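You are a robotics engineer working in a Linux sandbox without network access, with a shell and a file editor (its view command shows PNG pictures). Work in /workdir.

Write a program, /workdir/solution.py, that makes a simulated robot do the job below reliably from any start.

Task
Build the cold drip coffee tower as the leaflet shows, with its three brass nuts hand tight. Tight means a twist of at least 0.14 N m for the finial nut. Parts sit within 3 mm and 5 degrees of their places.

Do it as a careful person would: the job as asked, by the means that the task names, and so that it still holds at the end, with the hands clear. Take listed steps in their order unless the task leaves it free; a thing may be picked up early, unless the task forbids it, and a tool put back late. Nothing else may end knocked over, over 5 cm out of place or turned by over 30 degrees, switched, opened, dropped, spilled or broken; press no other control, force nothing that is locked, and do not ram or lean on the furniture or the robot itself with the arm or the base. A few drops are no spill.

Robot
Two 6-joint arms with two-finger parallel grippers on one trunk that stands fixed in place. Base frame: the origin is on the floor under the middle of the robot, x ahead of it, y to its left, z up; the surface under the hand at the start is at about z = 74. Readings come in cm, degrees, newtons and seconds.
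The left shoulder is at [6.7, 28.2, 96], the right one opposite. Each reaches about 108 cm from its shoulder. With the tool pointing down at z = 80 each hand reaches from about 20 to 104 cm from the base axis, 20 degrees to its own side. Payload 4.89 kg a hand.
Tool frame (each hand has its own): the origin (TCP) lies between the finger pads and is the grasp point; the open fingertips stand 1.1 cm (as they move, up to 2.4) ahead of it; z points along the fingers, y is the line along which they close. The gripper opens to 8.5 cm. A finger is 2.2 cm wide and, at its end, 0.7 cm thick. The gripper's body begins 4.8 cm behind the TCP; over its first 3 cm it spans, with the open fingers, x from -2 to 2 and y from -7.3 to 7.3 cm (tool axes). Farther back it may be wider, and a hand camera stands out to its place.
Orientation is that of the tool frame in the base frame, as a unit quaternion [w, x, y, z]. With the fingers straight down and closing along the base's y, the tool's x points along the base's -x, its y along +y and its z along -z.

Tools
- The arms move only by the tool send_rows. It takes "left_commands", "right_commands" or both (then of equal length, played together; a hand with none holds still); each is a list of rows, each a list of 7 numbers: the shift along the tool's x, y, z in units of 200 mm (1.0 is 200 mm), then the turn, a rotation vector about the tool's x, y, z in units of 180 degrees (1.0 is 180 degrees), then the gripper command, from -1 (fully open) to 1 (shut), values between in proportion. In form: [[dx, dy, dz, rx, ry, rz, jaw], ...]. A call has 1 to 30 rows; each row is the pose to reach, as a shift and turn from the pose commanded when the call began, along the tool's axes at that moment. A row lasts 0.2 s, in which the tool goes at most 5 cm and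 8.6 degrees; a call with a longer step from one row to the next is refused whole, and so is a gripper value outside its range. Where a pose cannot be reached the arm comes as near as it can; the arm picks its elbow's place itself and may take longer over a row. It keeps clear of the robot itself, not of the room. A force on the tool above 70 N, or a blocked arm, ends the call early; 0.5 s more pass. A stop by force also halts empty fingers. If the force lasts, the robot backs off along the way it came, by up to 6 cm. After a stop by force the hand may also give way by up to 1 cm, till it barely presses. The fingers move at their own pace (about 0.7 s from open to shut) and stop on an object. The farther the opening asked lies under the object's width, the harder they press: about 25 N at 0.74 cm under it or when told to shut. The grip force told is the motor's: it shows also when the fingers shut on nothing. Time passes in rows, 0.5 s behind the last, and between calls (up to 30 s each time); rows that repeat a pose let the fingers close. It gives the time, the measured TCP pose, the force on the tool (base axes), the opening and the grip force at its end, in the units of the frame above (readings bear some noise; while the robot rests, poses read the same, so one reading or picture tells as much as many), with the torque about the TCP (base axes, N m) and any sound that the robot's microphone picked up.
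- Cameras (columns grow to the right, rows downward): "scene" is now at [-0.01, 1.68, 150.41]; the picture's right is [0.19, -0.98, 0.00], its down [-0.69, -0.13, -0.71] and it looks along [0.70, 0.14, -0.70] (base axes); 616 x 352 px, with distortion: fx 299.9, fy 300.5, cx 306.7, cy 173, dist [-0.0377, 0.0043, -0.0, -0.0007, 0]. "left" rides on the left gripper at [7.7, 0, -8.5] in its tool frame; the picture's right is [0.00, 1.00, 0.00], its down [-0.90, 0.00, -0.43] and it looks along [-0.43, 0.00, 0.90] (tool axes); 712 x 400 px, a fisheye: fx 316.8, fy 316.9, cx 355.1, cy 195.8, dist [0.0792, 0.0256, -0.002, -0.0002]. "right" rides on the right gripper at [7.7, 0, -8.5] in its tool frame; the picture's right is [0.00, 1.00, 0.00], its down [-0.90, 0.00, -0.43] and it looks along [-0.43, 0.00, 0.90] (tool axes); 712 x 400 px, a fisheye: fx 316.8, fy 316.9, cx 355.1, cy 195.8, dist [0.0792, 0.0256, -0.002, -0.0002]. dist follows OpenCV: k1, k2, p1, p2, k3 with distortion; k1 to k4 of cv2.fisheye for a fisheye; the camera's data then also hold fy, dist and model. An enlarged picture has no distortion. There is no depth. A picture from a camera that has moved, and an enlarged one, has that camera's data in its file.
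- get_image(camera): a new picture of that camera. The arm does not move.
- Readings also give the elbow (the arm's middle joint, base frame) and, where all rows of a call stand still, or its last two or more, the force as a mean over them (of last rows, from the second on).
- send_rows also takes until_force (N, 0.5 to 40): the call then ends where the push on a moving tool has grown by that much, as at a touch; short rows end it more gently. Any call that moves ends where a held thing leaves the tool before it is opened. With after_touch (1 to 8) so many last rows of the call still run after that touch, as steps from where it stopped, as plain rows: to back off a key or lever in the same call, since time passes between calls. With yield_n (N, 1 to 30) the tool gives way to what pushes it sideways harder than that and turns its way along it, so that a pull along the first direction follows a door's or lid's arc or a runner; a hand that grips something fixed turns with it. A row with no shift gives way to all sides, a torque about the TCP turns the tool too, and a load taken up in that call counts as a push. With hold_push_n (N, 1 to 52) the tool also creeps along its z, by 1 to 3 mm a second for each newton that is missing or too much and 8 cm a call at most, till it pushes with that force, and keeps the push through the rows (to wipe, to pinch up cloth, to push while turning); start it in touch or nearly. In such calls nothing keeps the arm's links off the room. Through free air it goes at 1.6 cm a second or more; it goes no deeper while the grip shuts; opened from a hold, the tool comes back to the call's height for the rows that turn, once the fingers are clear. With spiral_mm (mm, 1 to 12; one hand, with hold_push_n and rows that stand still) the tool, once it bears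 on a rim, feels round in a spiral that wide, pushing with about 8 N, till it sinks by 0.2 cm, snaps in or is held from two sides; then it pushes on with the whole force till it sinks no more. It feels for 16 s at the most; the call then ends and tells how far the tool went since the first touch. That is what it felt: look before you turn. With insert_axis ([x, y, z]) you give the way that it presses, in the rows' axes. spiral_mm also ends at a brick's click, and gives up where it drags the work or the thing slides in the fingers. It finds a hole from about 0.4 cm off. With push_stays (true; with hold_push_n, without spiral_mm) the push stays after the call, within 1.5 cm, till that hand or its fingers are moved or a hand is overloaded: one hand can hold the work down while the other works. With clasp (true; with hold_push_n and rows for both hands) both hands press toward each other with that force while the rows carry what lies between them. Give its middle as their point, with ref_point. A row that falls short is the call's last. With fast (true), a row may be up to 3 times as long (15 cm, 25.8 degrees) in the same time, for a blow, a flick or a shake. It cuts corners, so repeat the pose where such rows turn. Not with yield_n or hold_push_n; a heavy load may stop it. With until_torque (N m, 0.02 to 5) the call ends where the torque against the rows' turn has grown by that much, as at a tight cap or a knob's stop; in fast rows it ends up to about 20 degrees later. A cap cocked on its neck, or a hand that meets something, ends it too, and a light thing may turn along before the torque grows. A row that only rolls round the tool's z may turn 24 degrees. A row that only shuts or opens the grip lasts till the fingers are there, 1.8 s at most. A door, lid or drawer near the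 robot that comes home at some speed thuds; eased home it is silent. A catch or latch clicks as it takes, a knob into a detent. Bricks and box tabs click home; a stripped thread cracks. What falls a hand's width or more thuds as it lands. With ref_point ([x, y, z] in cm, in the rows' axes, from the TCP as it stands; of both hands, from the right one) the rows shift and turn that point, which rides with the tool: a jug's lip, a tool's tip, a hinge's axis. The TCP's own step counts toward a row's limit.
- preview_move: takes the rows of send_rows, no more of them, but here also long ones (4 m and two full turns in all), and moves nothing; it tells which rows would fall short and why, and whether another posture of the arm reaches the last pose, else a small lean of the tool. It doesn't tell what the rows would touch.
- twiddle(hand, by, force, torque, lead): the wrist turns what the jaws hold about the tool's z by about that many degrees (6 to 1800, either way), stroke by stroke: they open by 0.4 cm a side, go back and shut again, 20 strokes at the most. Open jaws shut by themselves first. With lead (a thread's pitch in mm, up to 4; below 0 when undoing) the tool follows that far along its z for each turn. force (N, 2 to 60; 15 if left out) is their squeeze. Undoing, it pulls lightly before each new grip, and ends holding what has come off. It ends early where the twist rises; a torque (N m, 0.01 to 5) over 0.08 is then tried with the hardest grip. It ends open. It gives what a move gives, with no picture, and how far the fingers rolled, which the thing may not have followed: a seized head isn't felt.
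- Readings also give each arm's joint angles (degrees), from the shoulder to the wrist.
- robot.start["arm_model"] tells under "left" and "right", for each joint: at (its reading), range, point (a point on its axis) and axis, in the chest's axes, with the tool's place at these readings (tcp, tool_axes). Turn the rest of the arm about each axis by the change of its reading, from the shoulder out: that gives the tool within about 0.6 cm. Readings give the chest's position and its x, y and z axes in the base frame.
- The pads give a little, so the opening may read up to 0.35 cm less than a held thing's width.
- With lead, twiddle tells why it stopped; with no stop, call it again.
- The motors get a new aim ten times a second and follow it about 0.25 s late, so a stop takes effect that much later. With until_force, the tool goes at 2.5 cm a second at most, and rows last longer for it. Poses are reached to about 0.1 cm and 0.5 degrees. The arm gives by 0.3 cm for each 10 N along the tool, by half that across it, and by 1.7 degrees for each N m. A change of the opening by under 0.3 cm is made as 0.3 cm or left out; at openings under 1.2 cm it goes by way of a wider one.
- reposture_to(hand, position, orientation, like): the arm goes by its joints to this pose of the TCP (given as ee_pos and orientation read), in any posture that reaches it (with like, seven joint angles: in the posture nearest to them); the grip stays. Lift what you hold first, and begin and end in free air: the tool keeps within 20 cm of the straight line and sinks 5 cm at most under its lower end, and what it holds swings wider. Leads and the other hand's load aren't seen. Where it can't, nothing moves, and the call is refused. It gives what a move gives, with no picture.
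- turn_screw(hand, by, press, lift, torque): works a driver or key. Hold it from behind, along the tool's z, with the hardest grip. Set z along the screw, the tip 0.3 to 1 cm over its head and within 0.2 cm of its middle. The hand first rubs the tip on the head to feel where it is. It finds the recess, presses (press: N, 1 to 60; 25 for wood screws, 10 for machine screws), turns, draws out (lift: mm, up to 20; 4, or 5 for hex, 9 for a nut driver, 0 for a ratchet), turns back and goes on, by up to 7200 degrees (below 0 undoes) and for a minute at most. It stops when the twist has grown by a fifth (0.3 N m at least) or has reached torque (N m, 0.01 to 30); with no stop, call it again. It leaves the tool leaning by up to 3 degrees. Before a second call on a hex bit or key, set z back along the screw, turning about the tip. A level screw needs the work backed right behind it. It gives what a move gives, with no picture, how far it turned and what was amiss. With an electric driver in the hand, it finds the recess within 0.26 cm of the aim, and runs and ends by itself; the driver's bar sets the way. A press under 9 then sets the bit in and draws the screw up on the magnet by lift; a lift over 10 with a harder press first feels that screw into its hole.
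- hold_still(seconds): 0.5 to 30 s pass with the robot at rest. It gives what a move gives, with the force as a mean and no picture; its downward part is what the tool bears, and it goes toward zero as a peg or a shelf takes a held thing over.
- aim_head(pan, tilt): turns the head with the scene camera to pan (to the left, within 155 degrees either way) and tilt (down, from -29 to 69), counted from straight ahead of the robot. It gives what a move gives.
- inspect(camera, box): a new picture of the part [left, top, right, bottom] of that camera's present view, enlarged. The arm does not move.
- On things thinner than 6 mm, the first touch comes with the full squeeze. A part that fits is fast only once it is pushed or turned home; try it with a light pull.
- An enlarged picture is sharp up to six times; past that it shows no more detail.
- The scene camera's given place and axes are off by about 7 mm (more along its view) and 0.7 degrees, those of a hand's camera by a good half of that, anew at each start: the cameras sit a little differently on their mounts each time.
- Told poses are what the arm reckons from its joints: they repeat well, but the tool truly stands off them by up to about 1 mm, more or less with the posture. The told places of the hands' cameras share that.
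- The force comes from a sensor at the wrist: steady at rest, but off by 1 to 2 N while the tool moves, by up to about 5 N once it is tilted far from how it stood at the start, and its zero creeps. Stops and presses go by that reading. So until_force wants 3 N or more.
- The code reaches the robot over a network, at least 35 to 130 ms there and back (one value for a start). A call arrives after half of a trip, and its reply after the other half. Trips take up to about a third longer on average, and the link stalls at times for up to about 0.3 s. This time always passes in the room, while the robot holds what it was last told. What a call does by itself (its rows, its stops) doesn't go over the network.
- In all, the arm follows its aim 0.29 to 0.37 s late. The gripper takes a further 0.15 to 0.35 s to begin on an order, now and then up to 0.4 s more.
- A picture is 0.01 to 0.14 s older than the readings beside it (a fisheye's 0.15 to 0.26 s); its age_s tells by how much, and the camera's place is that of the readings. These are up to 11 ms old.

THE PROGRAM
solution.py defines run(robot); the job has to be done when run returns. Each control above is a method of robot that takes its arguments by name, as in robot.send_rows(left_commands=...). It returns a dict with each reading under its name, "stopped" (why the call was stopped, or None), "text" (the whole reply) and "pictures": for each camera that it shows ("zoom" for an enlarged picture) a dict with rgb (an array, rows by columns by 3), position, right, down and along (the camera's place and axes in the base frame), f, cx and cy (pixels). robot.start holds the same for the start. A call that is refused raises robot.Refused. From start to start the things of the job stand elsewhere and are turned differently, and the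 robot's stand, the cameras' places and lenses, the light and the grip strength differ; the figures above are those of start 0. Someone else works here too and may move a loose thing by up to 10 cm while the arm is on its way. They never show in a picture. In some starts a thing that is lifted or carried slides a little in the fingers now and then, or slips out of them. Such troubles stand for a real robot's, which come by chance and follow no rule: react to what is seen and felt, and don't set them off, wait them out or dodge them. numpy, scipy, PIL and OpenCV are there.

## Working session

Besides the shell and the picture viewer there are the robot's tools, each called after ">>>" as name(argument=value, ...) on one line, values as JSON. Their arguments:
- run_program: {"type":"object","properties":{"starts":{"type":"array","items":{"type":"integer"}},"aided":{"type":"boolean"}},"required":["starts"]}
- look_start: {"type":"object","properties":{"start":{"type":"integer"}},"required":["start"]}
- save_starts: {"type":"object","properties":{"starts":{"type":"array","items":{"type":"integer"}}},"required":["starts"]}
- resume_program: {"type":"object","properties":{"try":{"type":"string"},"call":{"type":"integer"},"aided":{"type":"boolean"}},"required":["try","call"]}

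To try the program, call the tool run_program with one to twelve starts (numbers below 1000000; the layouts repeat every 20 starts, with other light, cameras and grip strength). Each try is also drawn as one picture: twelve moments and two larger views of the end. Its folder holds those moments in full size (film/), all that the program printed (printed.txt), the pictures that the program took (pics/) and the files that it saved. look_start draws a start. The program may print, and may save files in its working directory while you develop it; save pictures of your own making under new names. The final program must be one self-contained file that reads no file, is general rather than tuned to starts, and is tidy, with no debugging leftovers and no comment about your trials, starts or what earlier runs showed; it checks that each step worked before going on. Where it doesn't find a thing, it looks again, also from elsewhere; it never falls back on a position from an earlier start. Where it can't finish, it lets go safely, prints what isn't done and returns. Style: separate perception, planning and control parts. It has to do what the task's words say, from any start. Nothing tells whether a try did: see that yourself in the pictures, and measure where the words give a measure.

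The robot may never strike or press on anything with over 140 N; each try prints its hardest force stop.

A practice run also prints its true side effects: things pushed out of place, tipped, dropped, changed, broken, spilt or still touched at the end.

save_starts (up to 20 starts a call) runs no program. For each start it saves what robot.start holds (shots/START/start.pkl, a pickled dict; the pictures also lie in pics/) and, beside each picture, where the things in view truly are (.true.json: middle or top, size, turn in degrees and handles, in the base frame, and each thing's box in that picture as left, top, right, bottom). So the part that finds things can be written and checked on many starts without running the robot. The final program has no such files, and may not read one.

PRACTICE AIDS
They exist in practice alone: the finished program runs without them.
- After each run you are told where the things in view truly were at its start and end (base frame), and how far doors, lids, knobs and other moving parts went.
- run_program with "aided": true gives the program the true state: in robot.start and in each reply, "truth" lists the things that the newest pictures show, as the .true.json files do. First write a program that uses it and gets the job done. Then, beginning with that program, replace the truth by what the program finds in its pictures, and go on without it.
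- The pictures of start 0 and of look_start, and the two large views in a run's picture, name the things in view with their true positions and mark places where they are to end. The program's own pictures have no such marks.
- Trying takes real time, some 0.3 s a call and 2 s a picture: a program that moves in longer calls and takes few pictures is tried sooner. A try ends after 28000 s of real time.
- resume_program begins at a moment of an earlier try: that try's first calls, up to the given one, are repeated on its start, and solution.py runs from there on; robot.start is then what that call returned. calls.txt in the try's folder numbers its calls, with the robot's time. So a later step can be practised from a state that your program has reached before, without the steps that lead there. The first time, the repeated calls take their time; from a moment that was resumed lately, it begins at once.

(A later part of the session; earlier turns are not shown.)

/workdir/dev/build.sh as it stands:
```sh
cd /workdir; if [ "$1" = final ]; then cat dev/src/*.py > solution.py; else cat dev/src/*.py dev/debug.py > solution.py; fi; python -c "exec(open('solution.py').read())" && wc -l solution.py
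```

```bash
cd /workdir/dev/src; cat 68_handle.py 70_job.py; cat ../debug.py
```

```text
PECKS = np.r_[ring(0.11, 0, 6), ring(0.21, 0, 10)]
NUT_PRESS, NUT_SEATED, NUT_TORQUE = 10.0, 0.1, 0.2
HALF_STROKE, LEAST_RUN, LAST_TURN, MOST_RUN = 130, 1300, 1650, 3600


class Fitter:
    """Carries out moves, and checks each by touch and by sight."""

    def __init__(self, hands, scout, room):
        self.hands, self.scout, self.room, self.runs = hands, scout, room, Counter()

    def expect(self, view, thing, *withins):
        if not any(self.scout.confirm(view, thing, within) for within in withins):
            raise Setback(f"the {thing.kind} isn't where it should be", thing)

    def take(self, move):
        """Closes the fingers on a thing."""
        hand, thing, grasp, planned = self.hands.turn_to(move.hand), move.thing, move.grasp, move.taking
        hand.opening = min(grasp.width + SPARE_OPENING, WIDE_OPEN)
        self.room.failures.append(planned)
        self.hands.travel(hand, planned @ shift(z=-grasp.back_off))
        self.expect(hand.look(thing.outline()), thing, 1.0)
        if angle_between(planned, move.taking) > 10:
            raise Setback(f"the {thing.kind} lies otherwise than it seemed")
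        hand.glide(move.taking @ shift(z=-grasp.back_off))
        hand.feel(move.taking, 0.4)
        there = np.linalg.norm(place_of(move.taking - hand.tool)) < 0.4
        if there:
            hand.grip(grasp.squeeze)
        if not there or not grasp.holds(hand.width):
            self.withdraw(hand, grasp)
            raise Setback(f"the fingers didn't get hold of the {thing.kind}", thing)
        self.room.failures.pop()
        return hand

    def withdraw(self, hand, grasp):
        hand.grip(grasp.width + SPARE_OPENING)
        hand.glide(hand.tool @ shift(z=-grasp.back_off))

    def lift(self, move):
        hand, thing = self.take(move), move.thing
        if thing.kind == "shelf" and thing.pose[2, 3] > TABLE_Z + 0.4:
            self.room.table.add_clutter(thing)
        hand.move, hand.hold, move.spin, thing.leans = move, inverse(move.grasp.tool), np.eye(4), False
        lifted = shift(z=first_lift(thing.kind)) @ hand.tool
        hand.glide(lifted, way_out(move, lifted), stride=0.8)
        return hand

    def check_grip(self, hand, view):
        """Notes how the held thing really sits in the fingers."""
        seen = in_the_fingers(view, hand.move.thing.kind, inverse(hand.move.grasp.tool))
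        if seen.score > GLIMPSED:
            hand.hold = inverse(view.tool) @ seen.pose

    def touch_down(self, hand, seat):
        """Lowers the held thing till it bears; returns how high over its seat that was."""
        hand.feel(shift(z=-2) @ seat @ inverse(hand.hold), 0.15)
        return (hand.move.thing.pose - seat)[2, 3]

    def lower(self, hand, seat, depth):
        """Brings the held thing just over the rim of its seat, and from there to a touch."""
        goal = seat @ inverse(hand.hold)
        hand.glide(shift(z=depth + 2.0) @ goal)
        if hand.feel(shift(z=depth + 0.6) @ goal, 0.3):
            return (hand.move.thing.pose - seat)[2, 3]
        hand.glide(shift(z=depth + 0.45) @ goal)
        return self.touch_down(hand, seat)

    def peck(self, hand, seat, proud):
        """Lifts a thing that bears on a rim, and lowers it anew toward a seat."""
        hand.glide(shift(z=0.5) @ hand.tool, shift(z=proud + 0.5) @ seat @ inverse(hand.hold), stride=0.5)
        return self.touch_down(hand, seat)

    def let_go(self, hand, grasp, hover):
        hand.move = None
        hand.grip(grasp.width + RELEASE_OPENING)
        hand.glide(shift(z=hover) @ hand.tool, stride=1.0)

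    def set_down(self, hand, move):
        """Stands the held thing on the table."""
        thing, hover = move.thing, hover_height(move.thing.kind)
        self.hands.travel(hand, move.over_seat(hover))
        self.check_grip(hand, hand.look(thing.outline()))
        if self.lower(hand, move.seat, 0) > 1.0:
            self.room.table.add_clutter(Thing(thing.kind, move.seat))
            hand.glide(move.over_seat(hover))
            raise Setback(f"something lies where the {thing.kind} was to stand")
        thing.pose = move.seat
        self.let_go(hand, move.grasp, hover)
        self.expect(hand.look(thing.outline()), thing, 1.0)

    def park(self, move):
        self.set_down(self.lift(move), move)

    def draw(self, move, leg):
        """Draws the foot along by a peg, and sees how far it came."""
        hand, foot = self.take(move), move.thing
        hand.send([pose @ move.spin @ move.grasp.tool for pose in leg])
        foot.pose = leg[-1]
        self.withdraw(hand, move.grasp)
        view = hand.look(foot.outline())
        foot.pose = best_first(standing(view, Thing("foot", pose), 1.2, NO_SCREENS) for pose in leg[::-3])[0].pose
        self.expect(view, foot, 0.3)

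    def insert(self, hand, move, stage, spin):
        """Brings the held part onto its seat, looking anew before each try; returns the seat."""
        thing, base, home = move.thing, base_of(self.room, stage), min(0.45, 0.55 * stage.depth)
        for yaw, pecks in ((0, 6), (0.5, 16), (-0.5, 16)):
            self.hands.travel(hand, move.over_seat(stage.hover))
            view = hand.look(thing.outline() if thing.kind == "shelf" else np.r_[thing.outline(), base.outline()])
            self.check_grip(hand, view)
            if thing.kind != "shelf":
                self.expect(view, base, 0.3, 1.2)
            seat = seat_of(self.room, stage) @ spin
            proud = self.lower(hand, seat @ turn(z=yaw), stage.depth)
            for offset in PECKS[:pecks]:
                if home < proud < stage.depth + 0.5:
                    proud = self.peck(hand, shift(*offset) @ seat @ turn(z=yaw), proud)
            if -0.9 < proud <= home:
                return seat
            hand.glide(shift(z=stage.hover - proud) @ hand.tool, stride=0.5)
        self.room.failures.append(move.over_seat(0))
        raise Setback(f"the {thing.kind} doesn't go home")

    def check_seated(self, hand, thing):
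        """Makes sure by sight that a part has stayed where it was let go."""
        seat, thing.built_in = thing.pose, thing.kind != "shelf"
        for view in itertools.chain([hand.look(thing.outline())], self.scout.close_ups(thing, 3)):
            thing.pose = seat
            if self.scout.confirm(view, thing, 0.3) and is_seated(thing, seat):
                thing.pose, thing.built_in = shift(z=(seat - thing.pose)[2, 3]) @ level(thing.pose), True
                return
        thing.built_in = False
        raise Setback(f"the {thing.kind} isn't on its seat", thing if thing.pose is seat else None)

    def fit(self, move, stage):
        """Builds a part into the tower."""
        thing, base, spin = move.thing, base_of(self.room, stage), inverse(seat_of(self.room, stage)) @ move.seat
        if thing.kind == "shelf" and apart(thing.pose, base.pose) > 5:
            # A held shelf hides what it is set on, so that is measured first.
            view = self.hands.reach(move.hand, move.over_seat(stage.hover)).look(base.outline())
            self.expect(view, base, 0.3, 1.2)
        hand = self.lift(move)
        thing.pose = self.insert(hand, move, stage, spin)
        self.let_go(hand, move.grasp, stage.hover)
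        self.check_seated(hand, thing)

    def wound_back(self, hand, nut, height):
        """The tool's pose so high over a hold on a nut, with a whole stroke of the wrist ahead of it."""
        tool = shift(z=height) @ nut.pose @ NUT_GRASP.tool
        return tool @ turn(z=self.room.arms[hand.name].angles(tool)[5] - HALF_STROKE)

    def regrip(self, hand, nut, height):
        """Lets go of a nut on its stud, winds the wrist back, and grips anew."""
        hand.grip(NUT_GRASP.width + RELEASE_OPENING)
        hand.roll(np.linspace(0, self.room.arms[hand.name].angles(hand.tool)[5] - HALF_STROKE, 15))
        hand.feel(self.wound_back(hand, nut, height), 0.4)
        hand.grip(NUT_GRASP.squeeze)
        if not NUT_GRASP.holds(hand.width):
            self.withdraw(hand, NUT_GRASP)
            nut.built_in, self.runs[nut] = False, 0
            raise Setback("the nut has come off its stud", nut)

    def stroke(self, hand, nut):
        """Turns a nut on, with a press that keeps its column from turning along; tells whether it seated."""
        arm, pace = self.room.arms[hand.name], 10 if self.runs[nut] < LAST_TURN else 6
        first = arm.angles(hand.tool)[5]
        # Unpressed, the columns follow the nut within their play. The lower one is set back once, as it will
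        # creep on; the upper one is taken to the front of its play each time, and from there back to square.
        hand.roll(([] if self.runs[nut] else [-7, -15, -15, -15, -4]) + [7, 14, 14, 14, 10])
        angles = np.arange(ROWS_A_CALL - 4) * pace
        stop = hand.roll([0, 0, 0, *angles], hold_push_n=NUT_PRESS, until_torque=NUT_SEATED)
        self.runs[nut] += max(first - arm.angles(hand.tool)[5], 60)
        return bool(stop)

    def tighten(self, nut):
        """Screws down a nut that sits on its stud; it has to come tight after its full run of thread."""
        hand = self.hands.turn_to(tightening_hand(self.room, nut))
        hand.opening = NUT_GRASP.width + SPARE_OPENING
        self.hands.travel(hand, self.wound_back(hand, nut, 4))
        self.scout.confirm(hand.look(nut.outline()), nut, 0.3)
        hand.glide(self.wound_back(hand, nut, 3))
        resists = False
        while not resists and self.runs[nut] < MOST_RUN:
            self.regrip(hand, nut, 0.05)
            if self.stroke(hand, nut):
                self.regrip(hand, nut, 0.15 - THREAD_RUN)
                resists = hand.twist(NUT_TORQUE)
        self.let_go(hand, NUT_GRASP, 5)
        if not resists or self.runs[nut] < LEAST_RUN:
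            raise Mishap("a nut doesn't run down its thread")
        nut.pose, nut.tight = shift(z=-THREAD_RUN) @ nut.pose, True


# ======================================================================================
# The job
# ======================================================================================

MOST_REPEATS = 6


class Job:
    """Works through the leaflet, and plans anew after each setback."""

    def __init__(self, robot):
        self.room = Room({name: Arm(robot.start, name) for name in HANDS})
        self.hands = Hands(robot, self.room)
        self.scout = Scout(self.hands, self.room)
        self.fitter = Fitter(self.hands, self.scout, self.room)
        self.stage_of, self.lost = {}, []

    @property
    def stages(self):
        """The stages that are left."""
        done = [stage for thing, stage in self.stage_of.items()
                if thing.built_in and (thing.tight or thing.kind != "nut")]
        return [stage for stage in LEAFLET if stage not in done]

    def shed(self):
        """Stands whatever is held on the table."""
        for hand in self.hands:
            if hand.move:
                self.fitter.set_down(hand, shedding_move(self.room, hand.move))

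    def seek(self, thing):
        if thing.kind == "foot" and self.stages == LEAFLET:
            thing.built_in = False
        if thing.built_in:
            if not self.scout.confirm_from_elsewhere(thing, 2.0):
                raise Mishap(f"the tower's {thing.kind} can't be found")
            return
        self.scout.find_again(thing, perches_under(self.room, self.stages, thing))
        for stage in due(self.stages):
            seat = seat_of(self.room, stage)
            # A nut that has dropped onto its stud stays there: a pull on it would lift its column.
            if thing.kind == stage.kind == "nut" and np.linalg.norm(place_of(thing.pose - seat)) < 0.6:
                thing.pose, thing.leans, thing.built_in, self.stage_of[thing] = seat, False, True, stage

    def site_foot(self, foot):
        """One step toward having the foot where the arms reach the tower's top."""
        tow = plan_tow(self.room, foot)
        if tow is None:
            foot.built_in = True
        elif not tow.in_the_way:
            self.fitter.draw(*tow_move(self.room, foot, tow))
        else:
            moves = (freeing_move(self.room, part, keep_off=tow.path) for part in tow.in_the_way)
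            move = next(filter(None, moves), None)
            if move is None:
                raise Mishap("the foot's way can't be cleared")
            self.fitter.park(move)

    def advance(self):
        self.shed()
        slack = [nut for nut in self.room.of_kind("nut", built_in=True) if not nut.tight]
        if self.lost:
            self.seek(self.lost[0])
            del self.lost[0]
        elif self.room.of_kind("foot"):
            self.site_foot(*self.room.of_kind("foot"))
        elif slack:
            self.fitter.tighten(slack[0])
        else:
            move, stage = next_move(self.room, self.stages)
            if stage:
                self.stage_of[move.thing] = stage
                self.fitter.fit(move, stage)
            else:
                self.fitter.park(move)

    def build(self):
        self.scout.take_stock()
        setbacks = Counter()
        while self.stages:
            try:
                self.advance()
            except Setback as setback:
                print("Setback:", setback)
                setbacks[str(setback)] += 1
                if setbacks[str(setback)] > MOST_REPEATS:
                    raise Mishap("the same setback comes again and again") from setback
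                if setback.thing and setback.thing not in self.lost:
                    self.lost.append(setback.thing)

    def leave(self):
        """Lets go of everything and takes the hands clear."""
        self.shed()
        for hand in self.hands:
            if hand.opening < hand.width - 0.3:
                hand.grip(hand.width + RELEASE_OPENING)
            self.hands.send_home(hand)


def run(robot):
    job = Job(robot)
    for part in (job.build, job.leave):
        try:
            part()
        except (Mishap, Setback, robot.Refused) as trouble:
            print("Stopped:", trouble)
    if job.stages:
        print("Not done:", ", ".join(stage.kind for stage in job.stages))
    else:
        print("The tower stands, with its three nuts tight.")


# ---- development hooks
import pickle as _pk, time as _time, traceback as _tb, base64 as _b64, zlib as _zl
np.set_printoptions(suppress=True, precision=2, linewidth=200)
_LOG = []
_state = {"n": 0, "t": 0, "t0": _time.process_time()}
_print = print
_sv = step_values
_RESUME = None


def _p(*a):
    with open("debug.txt", "a") as f: _print(*a, file=f)


def print(*a):
    _p("!!", *a)
    _print(_state["n"], *[str(x)[:110] for x in a], flush=True)


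def _wrap(owner, name, after=None, before=None):
    inner = getattr(owner, name) if not isinstance(owner, dict) else owner[name]

    def outer(*a, **k):
        if before: before(*a, **k)
        r = inner(*a, **k)
        if after: after(r, *a, **k)
        return r
    if isinstance(owner, dict): owner[name] = outer
    else: setattr(owner, name, outer)


class _Spy:
    def __init__(s, robot):
        s.r, s.start, s.Refused = robot, robot.start, robot.Refused

    def __getattr__(s, name):
        def call(**k):
            r = getattr(s.r, name)(**k)
            _state["n"] += 1
            if r.get("truth"): _state["truth"] = r["truth"]
            _state["t"] = r.get("time_s", _state.get("t"))
            if r.get("stopped") and "as was asked" not in r["stopped"]: _p("   STOP", _state["n"], name, r["stopped"])
            extra = [l for l in r["text"].split("\n") if not l.startswith(("left_", "right_", "time_s", "chest", "head pan", "stopped", "truth", "left joints", "right joints"))]
            if extra and name != "inspect": _p("   TEXT", _state["n"], " | ".join(extra)[:330])
            return r
        return call


def _zoomed(view, hand, box):
    view.n = _state["n"]
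    _LOG.append(dict(what="view", n=view.n, hand=hand.name, tool=view.tool, width=hand.width, mount=hand.mount,
                     told=view.told, truth=_state.pop("truth", None)))


def _things(me=None):
    return [(t.kind, t.pose, t.built_in, t is me) for t in _state["b"].room.things]


def _stood(r, view, thing, within, screens=()):
    if _state.get("tumbling"): return
    d = _sv(r.pose @ inverse(thing.pose))
    _LOG.append(dict(what="standing", n=view.n, kind=thing.kind, prior=thing.pose, pose=r.pose, score=r.score, within=within,
                     built=thing.built_in, things=_things(thing)))
    _p(f"   see#{view.n} {thing.kind}{'*' * thing.built_in} at {place_of(r.pose)} moved {place_of(r.pose - thing.pose)} rot {d[3:]} score {r.score:.2f}")


def _tumbled(r, view, thing, screens):
    _state["tumbling"] = False
    _LOG.append(dict(what="tumbled", n=view.n, kind=thing.kind, prior=thing.pose, pose=r.pose, score=r.score, things=_things(thing)))
    _p(f"   tumbled#{view.n} at {r.middle} tilt {tilt_of(r.pose):.0f} score {r.score:.2f}")


def _held(r, view, kind, grip):
    d = _sv(inverse(view.tool) @ r.pose @ inverse(grip))
    _LOG.append(dict(what="held", n=view.n, kind=kind, prior=view.tool @ grip, pose=r.pose, score=r.score))
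    _p(f"   held#{view.n} {kind} slip {d} score {r.score:.2f}")


def _mounted(r, views, foot, *a):
    _LOG.append(dict(what="mount", ns=[v.n for v in views], prior=foot.pose, mount=r[0], pose=r[1].pose))
    _p(f"   mount {[v.n for v in views]} {_sv(shift(*-CAMERA_PLACE) @ r[0] @ shift(*CAMERA_PLACE))} foot {place_of(r[1].pose)} {yaw_of(r[1].pose):.2f} score {r[1].score:.2f}")


def _strayed(r, views, kind, known, area, perches):
    _LOG.append(dict(what="strayed", ns=[v.n for v in views], kind=kind, area=area, things=_things(), poses=[t.pose for t in r], perches=perches))
    _p(f"   strayed {kind} {[v.n for v in views]} cpu={_time.process_time() - _state['t0']:.0f}", [f"at {t.middle} tilt {tilt_of(t.pose):.0f}{'~' * t.leans} score {t.score:.2f}" for t in r[:3]])


def _felt(r, hand, goal, stride):
    _p(f"   feel#{_state['n']} {'touch' if r else 'free'} off {place_of(hand.tool - goal)} F {hand.reading('contact_force')} T {hand.reading('ft_torque')}")


def _gripped(r, hand, opening):
    if hand.reading('grasp_force') > 3 or opening < hand.width - 0.2: _p(f"   grip {opening:.2f} -> {hand.width:.2f} {hand.reading('grasp_force'):.0f}N F {hand.reading('contact_force')}")


def _moving(b, move, stage=None):
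    _p(f"[{_state['n']} t={_state['t']:.0f} cpu={_time.process_time() - _state['t0']:.0f}] {'FIT' if stage else 'PARK'} {move.thing.kind} {move.hand} pitch {move.grasp.pitch} from {place_of(move.thing.pose)} to {place_of(move.seat)}")


def _followed(r, hand, legs, stride=4.0):
    d = _sv(inverse(legs[-1][-1]) @ hand.tool)
    if hand.move and stride > 3: _p(f"   carry#{_state['n']} t={_state['t']}", " ".join(str(place_of(leg[-1]).round()) for leg in legs))
    if np.abs(d[:3]).max() > 0.4 or np.abs(d[3:]).max() > 1.0: _p(f"   follow#{_state['n']} miss {d}")


def _save(job):
    if any(h.move for h in job.hands): return
    th = job.room.things
    table = {k: v for k, v in vars(job.room.table).items() if k in ("top", "clutter")}
    _LOG.append(dict(what="state", n=_state["n"], blob=_zl.compress(_pk.dumps(dict(
        things=[(t.kind, t.pose, t.score, t.built_in, t.tight) for t in th], back=job.room.back, table=table,
        stage_of={th.index(t): LEAFLET.index(s) for t, s in job.stage_of.items()}, lost=[th.index(t) for t in job.lost],
        hands={h.name: (None, h.opening, h.mount, h.camera, {k: (v if k != "rgb" else v.shape) for k, v in h.lens.items()}) for h in job.hands},
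        bases={k: a.base for k, a in job.room.arms.items()})))))


def _restore(job, blob):
    s = _pk.loads(_zl.decompress(blob))
    th = job.room.things = [Thing(*t, *([t[3]] if len(t) == 4 else [])) for t in s["things"]]
    job.room.back = s["back"]
    tm = job.room.table = TableMap.__new__(TableMap)
    vars(tm).update(s["table"])
    tm.points = place_of(pose_grid(*(np.arange(a, b, tm.CELL) for a, b in zip(*WORK_AREA)), TABLE_Z))
    tm.inside, tm.from_clutter = tm.distances(tm.top == 0), tm.distances(tm.clutter)
    job.stage_of = {th[i]: LEAFLET[k] for i, k in s["stage_of"].items()}
    job.lost = [th[i] for i in s["lost"]]
    for h in job.hands:
        _, h.opening, h.mount, h.camera, h.lens = s["hands"][h.name]
        h.lens["rgb"] = np.zeros(h.lens["rgb"], np.uint8)
        job.room.arms[h.name].base = s["bases"][h.name]


_G = globals()
_wrap(Hand, "zoom", _zoomed)
_wrap(Hand, "feel", _felt)
_wrap(Hand, "grip", _gripped)
_wrap(Hand, "follow", _followed)
_wrap(Hand, "twist", lambda r, h, *a: _p(f"   twist#{_state['n']} {r} at {place_of(h.tool)} tilt {180 - tilt_of(h.tool):.1f} w {h.width}"))
_wrap(Fitter, "stroke", lambda r, f, h, nut: _p(f"   stroke#{_state['n']} {f.runs[nut]:.0f} {r} at {place_of(h.tool)} F {h.reading('contact_force')} T {h.reading('ft_torque')}"))
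_wrap(Fitter, "peck", lambda r, f, h, seat, *a: _p(f"   peck {r:.2f} at {place_of(h.move.thing.pose)}"))
_wrap(_G, "tumbled", _tumbled, before=lambda *a: _state.update(tumbling=True))
_wrap(Fitter, "lower", lambda r, f, h, seat, *a: _p(f"   proud {r:.2f} side {(h.move.thing.pose - seat)[:2, 3]}"))
_wrap(Fitter, "tighten", before=lambda f, nut: _p(f"[{_state['n']} t={_state['t']:.0f}] TIGHTEN {place_of(nut.pose)}"))
_wrap(Scout, "find_again", before=lambda b, t, *a: _p(f"   search {t.kind} from {place_of(t.pose)}"))
_wrap(_G, "standing", _stood)
_wrap(_G, "strayed", _strayed)
_wrap(_G, "in_the_fingers", _held)
_wrap(_G, "camera_mount", _mounted)
_wrap(Fitter, "fit", before=_moving)
_wrap(Fitter, "park", before=_moving)
_wrap(Fitter, "draw", before=lambda b, move, leg: _p(f"[{_state['n']}] TOW from {place_of(leg[0])} to {place_of(leg[-1])}"))
_wrap(Job, "__init__", lambda r, b, robot: _state.update(b=b))
_wrap(Job, "advance", before=_save)
_wrap(Scout, "take_stock", lambda r, b: _p("stock", " ".join(f"{t.kind[:6]}{place_of(t.pose)[:2].round()}{t.score:.2f}" for t in b.room.things if "column" not in t.kind)))
_run = run


def run(robot):
    if _RESUME:
        n, start, blob = _pk.loads(_b64.b64decode(_RESUME))
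        _state["n"] = n
        for k, v in start.items(): robot.start.setdefault(k, v)
        for h in HANDS: robot.start.setdefault("pictures", {}).setdefault(h, start["pictures"][h])
        Scout.take_stock = lambda s: _restore(_state["b"], blob)
    try:
        _run(_Spy(robot))
    except Exception:
        _tb.print_exc()
    finally:
        _pk.dump(_LOG, open("log.pkl", "wb"))
```

```bash
cd /workdir; cat dev/mkresume.py; cat dev/summ.py; cat dev/brief.sh; grep -n "!!\|FIT\|search\|strayed" runs/029_start37/debug.txt | cut -c1-200 | head -30; cat /tmp/x_yaw.py
```

```text
"""usage: mkresume.py RUN START N [extra.py]: builds solution.py that resumes from the saved state at call N"""
import sys,pickle,base64,subprocess
run,start,n=map(int,sys.argv[1:4])
log=pickle.load(open(f'/workdir/runs/{run:03d}_start{start}/log.pkl','rb'))
e=[e for e in log if e['what']=='state' and e['n']==n]
if not e: print([e['n'] for e in log if e['what']=='state']); sys.exit()
st=pickle.load(open('/workdir/shots/0/start.pkl','rb'))
keep={k:st[k] for k in ('arm_model','chest axes','chest position')}
keep['pictures']={h:{k:v for k,v in st['pictures'][h].items() if k!='rgb'} for h in ('left','right')}
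subprocess.run(['bash','/workdir/dev/build.sh'])
with open('/workdir/solution.py','a') as f:
    f.write('\n_RESUME = %r\n'%base64.b64encode(pickle.dumps((n,keep,e[0]['blob']))))
    for x in sys.argv[4:]: f.write(open(x).read())
"""summ.py RUNDIR...: one compact line per start"""
import sys,re
for d in sys.argv[1:]:
    out=[]; last=None
    for l in open(d+'/debug.txt'):
        if m:=re.search(r'\] (FIT|PARK) ([a-z ]+) (left|right) pitch (-?\d+)',l): out.append(f"\n  " [:0]+f"| {'' if m[1]=='FIT' else 'P:'}{m[2].split()[-1][:4] if 'column' not in m[2] else m[2][:4]} {m[3][0]}{m[4] if m[4]!='0' else ''}"); last='pick'
        elif 'TOW' in l: out.append('| tow'); last='pick'
        elif 'TIGHTEN' in l: out.append('| T'); last='pick'
        elif m:=re.search(r'proud (\S+)',l): out.append(f'p{float(m[1]):.1f}' if abs(float(m[1]))>0.22 else ''); last='placed'
        elif m:=re.search(r'peck (\S+)',l): out.append('.')
        elif m:=re.search(r'held#(\d+).*slip \[(.*)\] score (\S+)',l):
            v=list(map(float,m[2].split()))
            if float(m[3])<0.4 or max(map(abs,v[:3]))>0.3: out.append(f'h#{m[1]}({v[0]:.1f},{v[1]:.1f},{v[2]:.1f};{m[3]})')
        elif m:=re.search(r'see#(\d+) (\D+) at .* moved \[(.*)\] rot \[(.*)\] score (\S+)',l):
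            v=list(map(float,m[3].split())); dist=(v[0]**2+v[1]**2)**.5
            if float(m[5])<0.4 or (dist>0.25 if '*' in m[2] else dist>0.6): out.append(f's#{m[1]}{m[2][:3]}{"*"*("*" in m[2])}({dist:.2f};{m[5]})')
        elif m:=re.search(r'stroke#\d+ (\d+) True',l): out.append(m[1])
        elif m:=re.search(r'fingers rolled: (\S+)',l): out.append('+'+m[1])
        elif l.startswith('!!'): out.append('!!'+l[3:].strip().replace('Setback: ','')[:40]+'!!')
        elif 'thud' in l or 'crack' in l: out.append('THUD' if 'thud' in l else 'CRACK')
        elif 'STOP' in l and 'left the tool' not in l and 'torque' not in l and 'push' not in l and 'force grew' not in l: out.append(l.strip()[:90])
        elif l.startswith('stock'): out.append('stock min '+str(min(map(float,re.findall(r'\](\d\.\d\d)',l)))))
    print(d.split('/')[-1],' '.join(x for x in out if x).replace('. .','..').replace('. .','..'),'\n')
# brief.sh RUNDIR : the log without noise
sed -E 's/(left|right) joints allow a turn about the tool.s z of: \[[^]]*\]( \| )?//g' $1/debug.txt | grep -v -E '^   TEXT [0-9]+ *$'
32:[76 t=216 cpu=35] FIT carafe left pitch 0 from [94.76 38.8  74.  ] to [73.87  0.75 76.  ]
34:!! Setback: the carafe isn't where it should be
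35:   search carafe from [94.76 38.8  74.  ]
36:   strayed carafe [81, 85, 88] ['at [95.86 47.52 78.  ] tilt 0 score 0.46', 'at [95.72 48.22 78.  ] tilt 0 score 0.16', 'at [95.04 47.18 78.  ] tilt 0 score 0.13']
38:[91 t=254 cpu=38] FIT carafe left pitch 0 from [95.74 47.54 74.  ] to [73.87  0.75 76.  ]
49:[106 t=288 cpu=39] FIT funnel left pitch 0 from [83.04 35.8  74.  ] to [73.84  0.77 83.08]
60:[122 t=325 cpu=40] FIT long column right pitch 0 from [ 87.72 -36.31  75.  ] to [75.01 -5.34 76.  ]
71:[139 t=373 cpu=42] FIT long column right pitch 0 from [ 87.54 -31.12  75.  ] to [67.84  2.79 76.  ]
82:[154 t=412 cpu=42] FIT long column right pitch 0 from [ 87.36 -25.92  75.  ] to [78.52  4.85 76.  ]
93:[169 t=450 cpu=43] FIT shelf left pitch 0 from [86.07 23.82 75.53] to [73.76  0.74 87.8 ]
99:!! Setback: the shelf slipped out of the fingers
100:   search shelf from [73.77  0.73 94.54]
101:   strayed shelf [183, 187, 190] ['at [68.2   0.94 76.64] tilt 2 score 0.19']
104:[193 t=521 cpu=49] FIT shelf left pitch 0 from [69.7  30.   75.04] to [73.86  0.76 87.8 ]
116:[212 t=574 cpu=51] FIT filter holder left pitch 0 from [71.94 45.1  74.  ] to [73.9   0.76 87.5 ]
127:[228 t=613 cpu=53] FIT filter disc right pitch 15 from [ 82.76 -11.44  74.  ] to [73.94  0.79 89.4 ]
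138:[244 t=655 cpu=54] FIT barrel right pitch 30 from [104.8 -32.6  74. ] to [73.85  0.72 89.8 ]
149:[260 t=693 cpu=56] FIT spreader right pitch 0 from [ 77.94 -45.94  74.  ] to [73.85  0.75 94.88]
160:[276 t=733 cpu=58] FIT studded column right pitch 0 from [ 81.72 -36.52  75.  ] to [75.07 -5.33 89.  ]
171:[291 t=774 cpu=60] FIT studded column right pitch 0 from [ 81.54 -31.32  75.  ] to [67.9   2.81 89.  ]
182:[307 t=815 cpu=61] FIT studded column right pitch 15 from [ 81.36 -26.13  75.  ] to [78.56  4.88 89.  ]
193:!! Stopped: no arm finds a way to fit the shelf
194:!! Not done: shelf, nut, nut, nut, valve, water glass, lid

def _yaws(hand):
    T=[]
    for cam in ("scene", hand.name):
        r=hand.robot.get_image(camera=cam); t=r["truth"]; T+= t if isinstance(t,list) else t["things"]
        if sum('column' in t['name'] for t in T)>=6: break
    f=[t for t in T if t['name']=='tower foot']
    if f: _state['foot']=f[0]
    foot=_state['foot']; rows={}
    for t in T:
        if 'column' in t['name']:
            c=t['centre']; ang=np.degrees(np.arctan2(c[1]-foot['centre'][1],c[0]-foot['centre'][0]))
            rows[(round((ang-foot['yaw'])%360/120),t['name'][0])]=round((t['yaw']-foot['yaw']+45)%90-45)
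    return ' '.join(f"{k[1]}{k[0]}:{v:+d}" for k,v in sorted(rows.items()))
_wrap(Hand,"roll",lambda r,h,angles,**k: _p("   YAW", "press" if k else "square", _yaws(h), h.reading('contact_force')) if len(angles)!=15 else None)
_wrap(Hand,"twist",lambda r,h,*a: _p("   YAW twist", _yaws(h)))
_nm=next_move
def next_move(room,stages):
    if stages[0].kind=="valve": raise Mishap("enough")
    return _nm(room,stages)
```

```bash
cd /workdir/dev/src; cat 45_room.py 50_grasp.py
```

```text
HOMES = {"left": shift(45, 50, 110) @ pointing_down(), "right": shift(45, -50, 110) @ pointing_down()}
CEILING = TABLE_Z + 60
BLOCKED = 1e6


class Room:
    """All that an arm has to keep clear of, and the tool poses at which picking or placing has failed."""

    def __init__(self, arms):
        self.arms, self.things, self.table, self.back, self.failures = arms, [], None, None, []
        self.ys = np.arange(-80.0, 100.0)

    def furnish(self, things, table):
        self.things = [part for thing in things for part in parts_of(thing)]
        self.table = table
        # Behind the farthest parts stands the leaflet; that side counts as a slope.
        self.back = np.full(len(self.ys), 98.0)
        for thing in things:
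            x, y, _ = thing.outline().T
            aside = np.maximum(np.maximum(y.min() - self.ys, self.ys - y.max()) - 6, 0)
            self.back = np.maximum(self.back, x.max() + 2.5 - aside)

    def of_kind(self, kind, built_in=False):
        return [thing for thing in self.things if thing.kind == kind and thing.built_in == built_in]

    def loose_parts(self):
        return [thing for thing in self.things if not thing.built_in and thing.kind not in ("foot", "rack")]

    def imagined(self, without=(), added=()):
        room = copy.copy(self)
        room.things = [thing for thing in self.things if thing not in without] + list(added)
        return room

    def gaps(self, hand, tools, opening, carried=None, target=None):
        """The free room round each sphere of an arm, its hand and the points that it carries."""
        arm, other = self.arms[hand], HANDS[hand == "left"]
        local = hand_spheres(opening)
        if carried is not None:
            local = np.r_[local, np.c_[carried, np.full(len(carried), 0.1)]]
        links = arm.link_spheres(arm.angles(tools))
        points = np.concatenate([carry(tools, local[:, :3]), links[..., :3]], -2)
        radii = np.r_[local[:, 3], links.reshape(-1, *links.shape[-2:])[0, :, 3]]
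        x, y, z = np.moveaxis(points - UP * TABLE_Z, -1, 0)
        gaps = np.minimum(z, 0.87 * (np.interp(y, self.ys, self.back) + 0.55 * z - x))
        gaps = np.minimum(gaps, np.hypot(self.table.read(self.table.from_clutter, points),
                                         np.maximum(z - REST_HEIGHT, 0)))
        for *centre, radius in self.arms[other].link_spheres(self.arms[other].angles(HOMES[other]))[3:]:
            gaps = np.minimum(gaps, np.linalg.norm(points - centre, axis=-1) - radius - 4)
        for thing in self.things:
            bulk = math.hypot(radius_of(thing.kind), height_of(thing.kind) / 2)
            near = np.linalg.norm(points - thing.middle, axis=-1) < bulk + radii + 4
            if near.any():
                doubt = 0 if thing.built_in or thing is target else 0.3
                gaps[near] = np.minimum(gaps[near], thing.gaps(points[near]) - doubt)
        return gaps - radii

    def effort(self, hand, tools, opening, target=None):
        """A cost for each row of tool poses; infinite if one is out of reach or touches something."""
        angles = self.arms[hand].angles(tools)
        possible = self.arms[hand].allows(angles).all(-1)
        costs = np.full(possible.shape, np.inf)
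        if possible.any():
            gaps = self.gaps(hand, tools[possible], opening, target=target).min(1)
            heading, _, elbow, _, swing, roll = np.moveaxis(np.abs(angles[possible]).max(1), -1, 0)
            strain = (heading / 60) ** 2 + (swing / 45) ** 2 + (roll / 170) ** 2
            strain += np.maximum(35 - angles[possible][..., 2].min(1), 0) / 10
            tight = (np.maximum(1.6 - gaps, 0) ** 2).sum(1) * 0.4
            costs[possible] = np.where(gaps.min(1) > 0.08, strain + tight, np.inf)
        return costs + 4 * sum(alike(tools[:, 0], failure) for failure in self.failures)

    def route(self, hand, start, goal, opening, carried=None):
        """Legs of tool poses, plumb and level by turns, that lead from start to goal; None if all are blocked.

        A load is carried low, and an empty hand passes above the loose parts.
        """
        arm, ends = self.arms[hand], (start[2, 3], goal[2, 3])
        heights = np.unique(np.r_[np.arange(min(ends), CEILING, 2.0), ends])
        grid, (first, last) = arm.at_heights(arm.sweep(start, goal), heights), np.searchsorted(heights, ends)
        grid[0, first], grid[-1, last] = start, goal
        gaps = self.gaps(hand, grid, opening, carried)
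        least = np.minimum(np.minimum(gaps[0, first], gaps[-1, last]), 0.1) - 0.05
        nearness = np.where((gaps > least).all(-1), 3 * (np.maximum(2.5 - gaps, 0) ** 2).sum(-1), BLOCKED)
        above = heights - TABLE_Z
        habit = 0.5 * np.maximum(14 - above, 0) if carried is None else 0.15 * above
        across = cumulative_trapezoid(1 + 3 * nearness + habit, axis=0, initial=0)
        upward = cumulative_trapezoid(1 + nearness, heights / 2, axis=1, initial=0)
        # The way is level at one height up to some step, and at a second height from there on.
        k, a, b = np.ix_(*(range(size) for size in (len(grid), len(heights), len(heights))))
        costs = (abs(upward[0, a] - upward[0, first]) + across[k, a] + abs(upward[k, b] - upward[k, a])
                 + across[-1, b] - across[k, b] + abs(upward[-1, last] - upward[-1, b])
                 + 3 * (a != first) + 6 * (a != b) + 3 * (b != last) + 1e-4 * k)
        if not costs.min() < BLOCKED / 100:
            return None
        k, a, b = np.unravel_index(costs.argmin(), costs.shape)
        corners = [(0, first), (0, a), (k, a), (k, b), (len(grid) - 1, b), (len(grid) - 1, last)]
        return [grid[from_to(here[0], there[0]), from_to(here[1], there[1])]
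                for here, there in zip(corners, corners[1:]) if here != there]

    def outlooks(self, hand, points, distance, screens=NO_SCREENS):
        """Free tool poses from which a hand's camera sees some points past its open fingers."""
        stand_off = turn(y=-12) @ shift(z=-distance) @ turn(y=12) @ shift(*-CAMERA_PLACE)
        tools = np.array([shift(*points.mean(0)) @ pointing_down(yaw, pitch) @ stand_off
                          for pitch in (-12, 8, 28, 45) for yaw in range(0, 360, 30)])
        tools = tools[carry(tools, hand_spheres(WIDE_OPEN)[:, :3])[..., 2].min(1) > TABLE_Z + 12]
        return [tool for tool in tools if self.is_free(hand, tool)
                and hidden(points, place_of(tool @ shift(*CAMERA_PLACE)), screens).mean() < 0.5]

    def is_free(self, hand, tool):
        return self.arms[hand].reaches(tool) and self.gaps(hand, tool[None], WIDE_OPEN).min() > 2.5


def diverse(tools, count):
    """So many of the tool poses, turned as differently as can be."""
    chosen, tools = tools[:1], np.array(tools)
    while len(chosen) < min(count, len(tools)):
        nearness = np.max([np.einsum("nij,ij->n", tools[:, :3, :3], tool[:3, :3]) for tool in chosen], 0)
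        chosen.append(tools[nearness.argmin()])
    return chosen


# For each kind: its width between the pads, the height of the fingertips on it, the greatest pitch.
GRIPS = {
    "carafe": (5.2, 5.6, 52), "funnel": (5.4, 0.2, 45), "filter holder": (6.0, 1.62, 52),
    "filter disc": (1.2, 0.55, 45), "barrel": (5.2, 2.8, 52), "spreader": (5.4, 0.35, 45), "nut": (2.2, 0.12, 45),
    "valve": (4.5, 1.9, 52), "water glass": (5.9, 5.5, 52), "lid": (1.6, 1.5, 45),
    "long column": (2.0, 8.0, 30), "studded column": (2.0, 6.2, 30),
}
# For each kind that can fall over: the height on its axis where it is then taken.
LYING_GRIPS = {"carafe": 6.6, "barrel": 3.0, "nut": 1.1, "valve": 2.6, "water glass": 5.5, "long column": 7.5,
               "studded column": 6.0}
PITCHES = (0, 15, -15, 30, -30, 38, -38, 45, -45, 52, -52)
SPARE_OPENING, RELEASE_OPENING = 1.4, 0.9


@dataclass
class Grasp:
    """The tool's pose in a part's frame, and what goes with it."""
    tool: np.ndarray
    width: float
    pitch: float
    back_off: float
    slack: float = 0.4

    @property
    def squeeze(self):
        """The opening to ask for a firm hold."""
        return self.width - self.slack - 0.7

    def holds(self, width):
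        """Whether the fingers' opening fits a hold on the part."""
        return -self.slack < width - self.width < 0.35


@dataclass
class Move:
    """How a hand takes a thing to a seat. The spin is a turn of the thing that doesn't show."""
    thing: Thing
    hand: str
    grasp: Grasp
    spin: np.ndarray
    seat: np.ndarray
    cost: float

    @property
    def taking(self):
        return self.thing.pose @ self.spin @ self.grasp.tool

    def over_seat(self, height):
        return shift(z=height) @ self.seat @ self.grasp.tool


def pinch(frame, width, low, pitch, top):
    """A grasp across the frame's y, with the fingertips at the height low."""
    sine, cosine = abs(math.sin(math.radians(pitch))), math.cos(math.radians(pitch))
    pads = shift(z=low + 0.38 + 0.72 * (sine + cosine)) @ pointing_down(0, pitch)
    tool = pads @ shift(z=1.1 - finger_reach(width))
    return Grasp(frame @ tool, width, pitch, max(7.0, top - low + 3))


NUT_GRASP = pinch(np.eye(4), *GRIPS["nut"][:2], 0, 0)


def lying_pinch(kind, pitch):
    """A grasp on a part that lies on its side: the fingertips go past its axis as far as the table allows."""
    width, sine, cosine = GRIPS[kind][0], abs(math.sin(math.radians(pitch))), math.cos(math.radians(pitch))
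    past = min(1.1, (LYING_RADIUS[kind] - 0.15 - 1.1 * cosine) / sine)
    tool = shift(z=LYING_GRIPS[kind]) @ pointing_down(0, pitch) @ shift(z=past - finger_reach(width))
    return Grasp(tool, width, pitch, 7.0)


def grasps_of(thing):
    kind = thing.kind
    if thing.lying:
        return [lying_pinch(kind, side * pitch) for pitch in (38, 45, 52, 60, 90) for side in (1, -1)]
    if kind == "shelf":
        # One finger goes into the bore and the other outside an edge.
        return [pinch(turn(z=yaw) @ shift(y=(edge + 1.75) / 2) @ turn(z=flip), edge - 1.75, 0.14, pitch, 8)
                for yaw, edge in ((0, 8.05), (90, 7.2), (180, 4.95), (270, 7.2))
                for flip in (0, 180) for pitch in (0, 10, -10, 20, -20)]
    width, low, steepest = GRIPS[kind]
    return [pinch(np.eye(4), width, low, pitch, height_of(kind)) for pitch in PITCHES if abs(pitch) <= steepest]


def spins_of(kind):
    return turns(2, np.arange(0, 360, 360 if kind == "shelf" else 90 if kind in ANGULAR else 10))


def first_lift(kind):
    """How far a thing has to go straight up: columns stand on pegs."""
    return 2.5 if kind in COLUMNS else 1.2


def hover_height(kind, depth=0.0):
    """How high over its seat a part is looked at, with the fingers clear of it afterwards."""
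    low = GRIPS[kind][1] if kind in GRIPS else 0
    return max(depth + 4.0, height_of(kind) - low + 1.5)


def pick_efforts(room, hand, thing, grasp, spins):
    tools = thing.pose @ spins @ grasp.tool
    way_in = tools[:, None] @ shifts(2, -grasp.back_off * np.array([0, 0.12, 0.3, 0.6, 1]))
    lifted = shift(z=first_lift(thing.kind)) @ tools[:, None]
    askew = 20 * np.abs(tools[:, 2, 1])
    return askew + room.effort(hand, np.concatenate([way_in, lifted], 1), grasp.width + SPARE_OPENING, target=thing)


def place_efforts(room, way, seats, hover):
    tools = seats @ way.grasp.tool
    way_in = shifts(2, hover * np.array([0, 0.15, 0.4, 0.7, 1])) @ tools[:, None]
    askew = 20 * np.abs(tools[:, 2, 1])
    return askew + room.imagined([way.thing]).effort(way.hand, way_in, way.grasp.width + RELEASE_OPENING)


def ways_to_pick(room, thing, pitches=(-90, 90)):
    """For each hand and grasp that can take a thing, the best spin. The seat is left open."""
    spins = spins_of(thing.kind)
    for grasp, hand in itertools.product(grasps_of(thing), HANDS):
        if pitches[0] <= grasp.pitch <= pitches[1]:
            costs = pick_efforts(room, hand, thing, grasp, spins) + abs(grasp.pitch) / 7 + (grasp.pitch > 30) * 3
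            if np.isfinite(costs.min()):
                yield Move(thing, hand, grasp, spins[costs.argmin()], None, costs.min())


def ways_to_snatch(room, nut):
    """For each hand, a way to get a nut out of an awkward place: from any side, however it lies.

    The nut then counts as upright in the fingers, so it is put down with the tool plumb, any way up.
    """
    grasp = replace(pinch(np.eye(4), 2.95, 0.15, 0, 0), slack=0.95)
    tools = np.array([pinch(np.eye(4), grasp.width, low, pitch, 0).tool
                      for low in (0.15, 0.45) for pitch in (0, 30, -30, 45, -45, -60, -70, -78)])
    spins = inverse(nut.pose) @ nut.footing @ combined(spins_of("nut"), tools) @ inverse(grasp.tool)
    for hand in HANDS:
        costs = pick_efforts(room, hand, nut, grasp, spins)
        if np.isfinite(costs.min()):
            yield Move(nut, hand, grasp, spins[costs.argmin()], None, costs.min())


def can_pick(room, thing, pitches=(-90, 90)):
    return next(ways_to_pick(room, thing, pitches), None) is not None


def can_carry(room, move, hover):
    """Whether a free way leads from where a thing is taken or held to over its seat."""
    load = carry(inverse(move.grasp.tool), Thing(move.thing.kind, np.eye(4)).outline(80))
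    lifted = shift(z=first_lift(move.thing.kind)) @ move.taking
    return room.imagined([move.thing]).route(move.hand, way_out(move, lifted), move.over_seat(hover),
                                             move.grasp.width, load) is not None


def way_out(move, lifted):
    """A nut may lie under a shelf, and has to come out the way that the fingers went in."""
    return lifted @ shift(z=-move.grasp.back_off * np.hypot(*lifted[:2, 2]) * (move.thing.kind == "nut"))


def cheapest(room, moves, hover):
    """The cheapest of some moves that can be carried through, or None."""
    moves = sorted((move for move in moves if np.isfinite(move.cost)), key=lambda move: move.cost)
    return next((move for move in moves[:4] if can_carry(room, move, hover)), None)


def completed(room, way, seat, hover):
    """A way to pick, with the best spin for setting the thing on a seat."""
    seats = seat @ spins_of(way.thing.kind)
    costs = way.cost + place_efforts(room, way, seats, hover)
    return replace(way, seat=seats[costs.argmin()], cost=costs.min())


def fitting_move(room, thing, seat, hover):
    """A move into the tower, with the tool so upright that its camera sees the seat."""
    return cheapest(room, (completed(room, way, seat, hover) for way in ways_to_pick(room, thing, (-15, 30))), hover)


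def tightening_hand(room, nut):
    """The hand that is best placed to turn a nut on its stud, with its wrist going round."""
    def effort(hand):
        tool = nut.pose @ NUT_GRASP.tool
        tools = tool @ turns(2, room.arms[hand].angles(tool)[5] + either_way(140, 20))
        return room.effort(hand, np.array([tools, shift(z=4) @ tools]), NUT_GRASP.width + RELEASE_OPENING, nut).sum()

    hand = min(HANDS, key=effort)
    if np.isinf(effort(hand)):
        raise Mishap("no arm can turn the nut")
    return hand


def free_spots(room, thing, radius, keep_off=()):
    """Places with so much bare table round them for a thing, the handiest first."""
    table = room.table
    points = table.points[::6, ::6].reshape(-1, 3)
    gaps = np.minimum(table.read(table.inside, points) - 3, table.read(table.from_clutter, points))
    for other in room.things:
        if other is not thing:
            gaps = np.minimum(gaps, other.gaps(points, level=True) - (3 if other.kind == "foot" else 0))
    for pose in keep_off:
        gaps = np.minimum(gaps, np.linalg.norm(points - place_of(pose), axis=1) - radius_of("foot"))
    reach = np.array([np.linalg.norm((points - place_of(arm.base))[:, :2], axis=1) for arm in room.arms.values()])
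    costs = (np.maximum(radius + 7 - gaps, 0) + 0.15 * np.linalg.norm(points - place_of(thing.pose), axis=1)
             + np.maximum(reach.min(0) - 84, 0) + 0.15 * np.maximum(reach.max(0) - 88, 0))
    order = [k for k in np.argsort(costs) if gaps[k] > radius + 1.5 and points[k, 0] + radius < 97]
    spots = []
    for k in order:
        if len(spots) < 30 and all(np.linalg.norm(points[k] - spot) > 4 for spot in spots):
            spots.append(points[k])
    return [shift(*spot) for spot in spots]


def is_handy(room, thing):
    return can_pick(room, thing, (0, 0))


def setting_down(room, ways, useful, keep_off=(), lying=False):
    """One of some ways to pick a thing, completed by a free spot where useful(room, thing) holds; or None."""
    if not ways:
        return None
    thing = ways[0].thing
    kind, rest, hover = thing.kind, on_its_side(thing.kind) if lying else np.eye(4), hover_height(thing.kind)
    for spot in free_spots(room, thing, max(radius_of(kind), lying * height_of(kind) / 2), keep_off):
        for yaw in range(0, 360, 45 if Thing(kind, rest).shows_its_yaw else 360):
            move = cheapest(room, (completed(room, way, spot @ turn(z=yaw) @ rest, hover) for way in ways), hover)
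            if move:
                parked = Thing(kind, move.seat)
                if useful(room.imagined([thing], [parked]), parked):
                    return move
    return None


def best_ways(room, thing, pitches=(-90, 90)):
    return sorted(ways_to_pick(room, thing, pitches), key=lambda way: way.cost)[:10]


def parking_move(room, thing, useful=is_handy, keep_off=()):
    """A move to a free spot where useful(room, thing) holds afterwards, or None.

    A fallen part that can't be stood up at once is first laid down where it can.
    """
    move = setting_down(room, best_ways(room, thing, (-60, 60)), useful, keep_off)
    if move is None and thing.lying:
        move = setting_down(room, best_ways(room, thing), lambda then, parked: can_pick(then, parked, (-45, -45)),
                            keep_off, lying=True)
    if move is None and thing.kind == "nut":
        move = setting_down(room, list(ways_to_snatch(room, thing)), is_handy, keep_off)
    return move


def shedding_move(room, move):
    """The move under way, changed so that it ends on a free spot of the table."""
    for lying in (False, True)[:1 + (move.thing.kind in LYING_RADIUS)]:
        shed = setting_down(room, [move], can_pick, lying=lying)
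        if shed:
            return shed
    raise Mishap(f"there is no free spot for the {move.thing.kind}")


def barring(room, way):
    """The loose parts that keep the arm from picking in this way."""
    others = [part for part in room.loose_parts() if part is not way.thing]
    return [part for part in others if np.isinf(
        pick_efforts(room.imagined(others, [part]), way.hand, way.thing, way.grasp, way.spin[None])[0])]


def freeing_move(room, thing, useful=is_handy, keep_off=()):
    """A move that parks a thing or, where the arm can't get at it, one of the parts in the way."""
    move = parking_move(room, thing, useful, keep_off)
    if move:
        return move
    ways = ways_to_pick(room.imagined([part for part in room.loose_parts() if part is not thing]), thing)
    for way in sorted(ways, key=lambda way: len(barring(room, way)) + 0.1 * way.cost):
        for part in barring(room, way):
            move = parking_move(room, part, lambda then, parked: is_handy(then, parked)
                                and parked not in barring(then, way), keep_off)
            if move:
                return move
    return None
```

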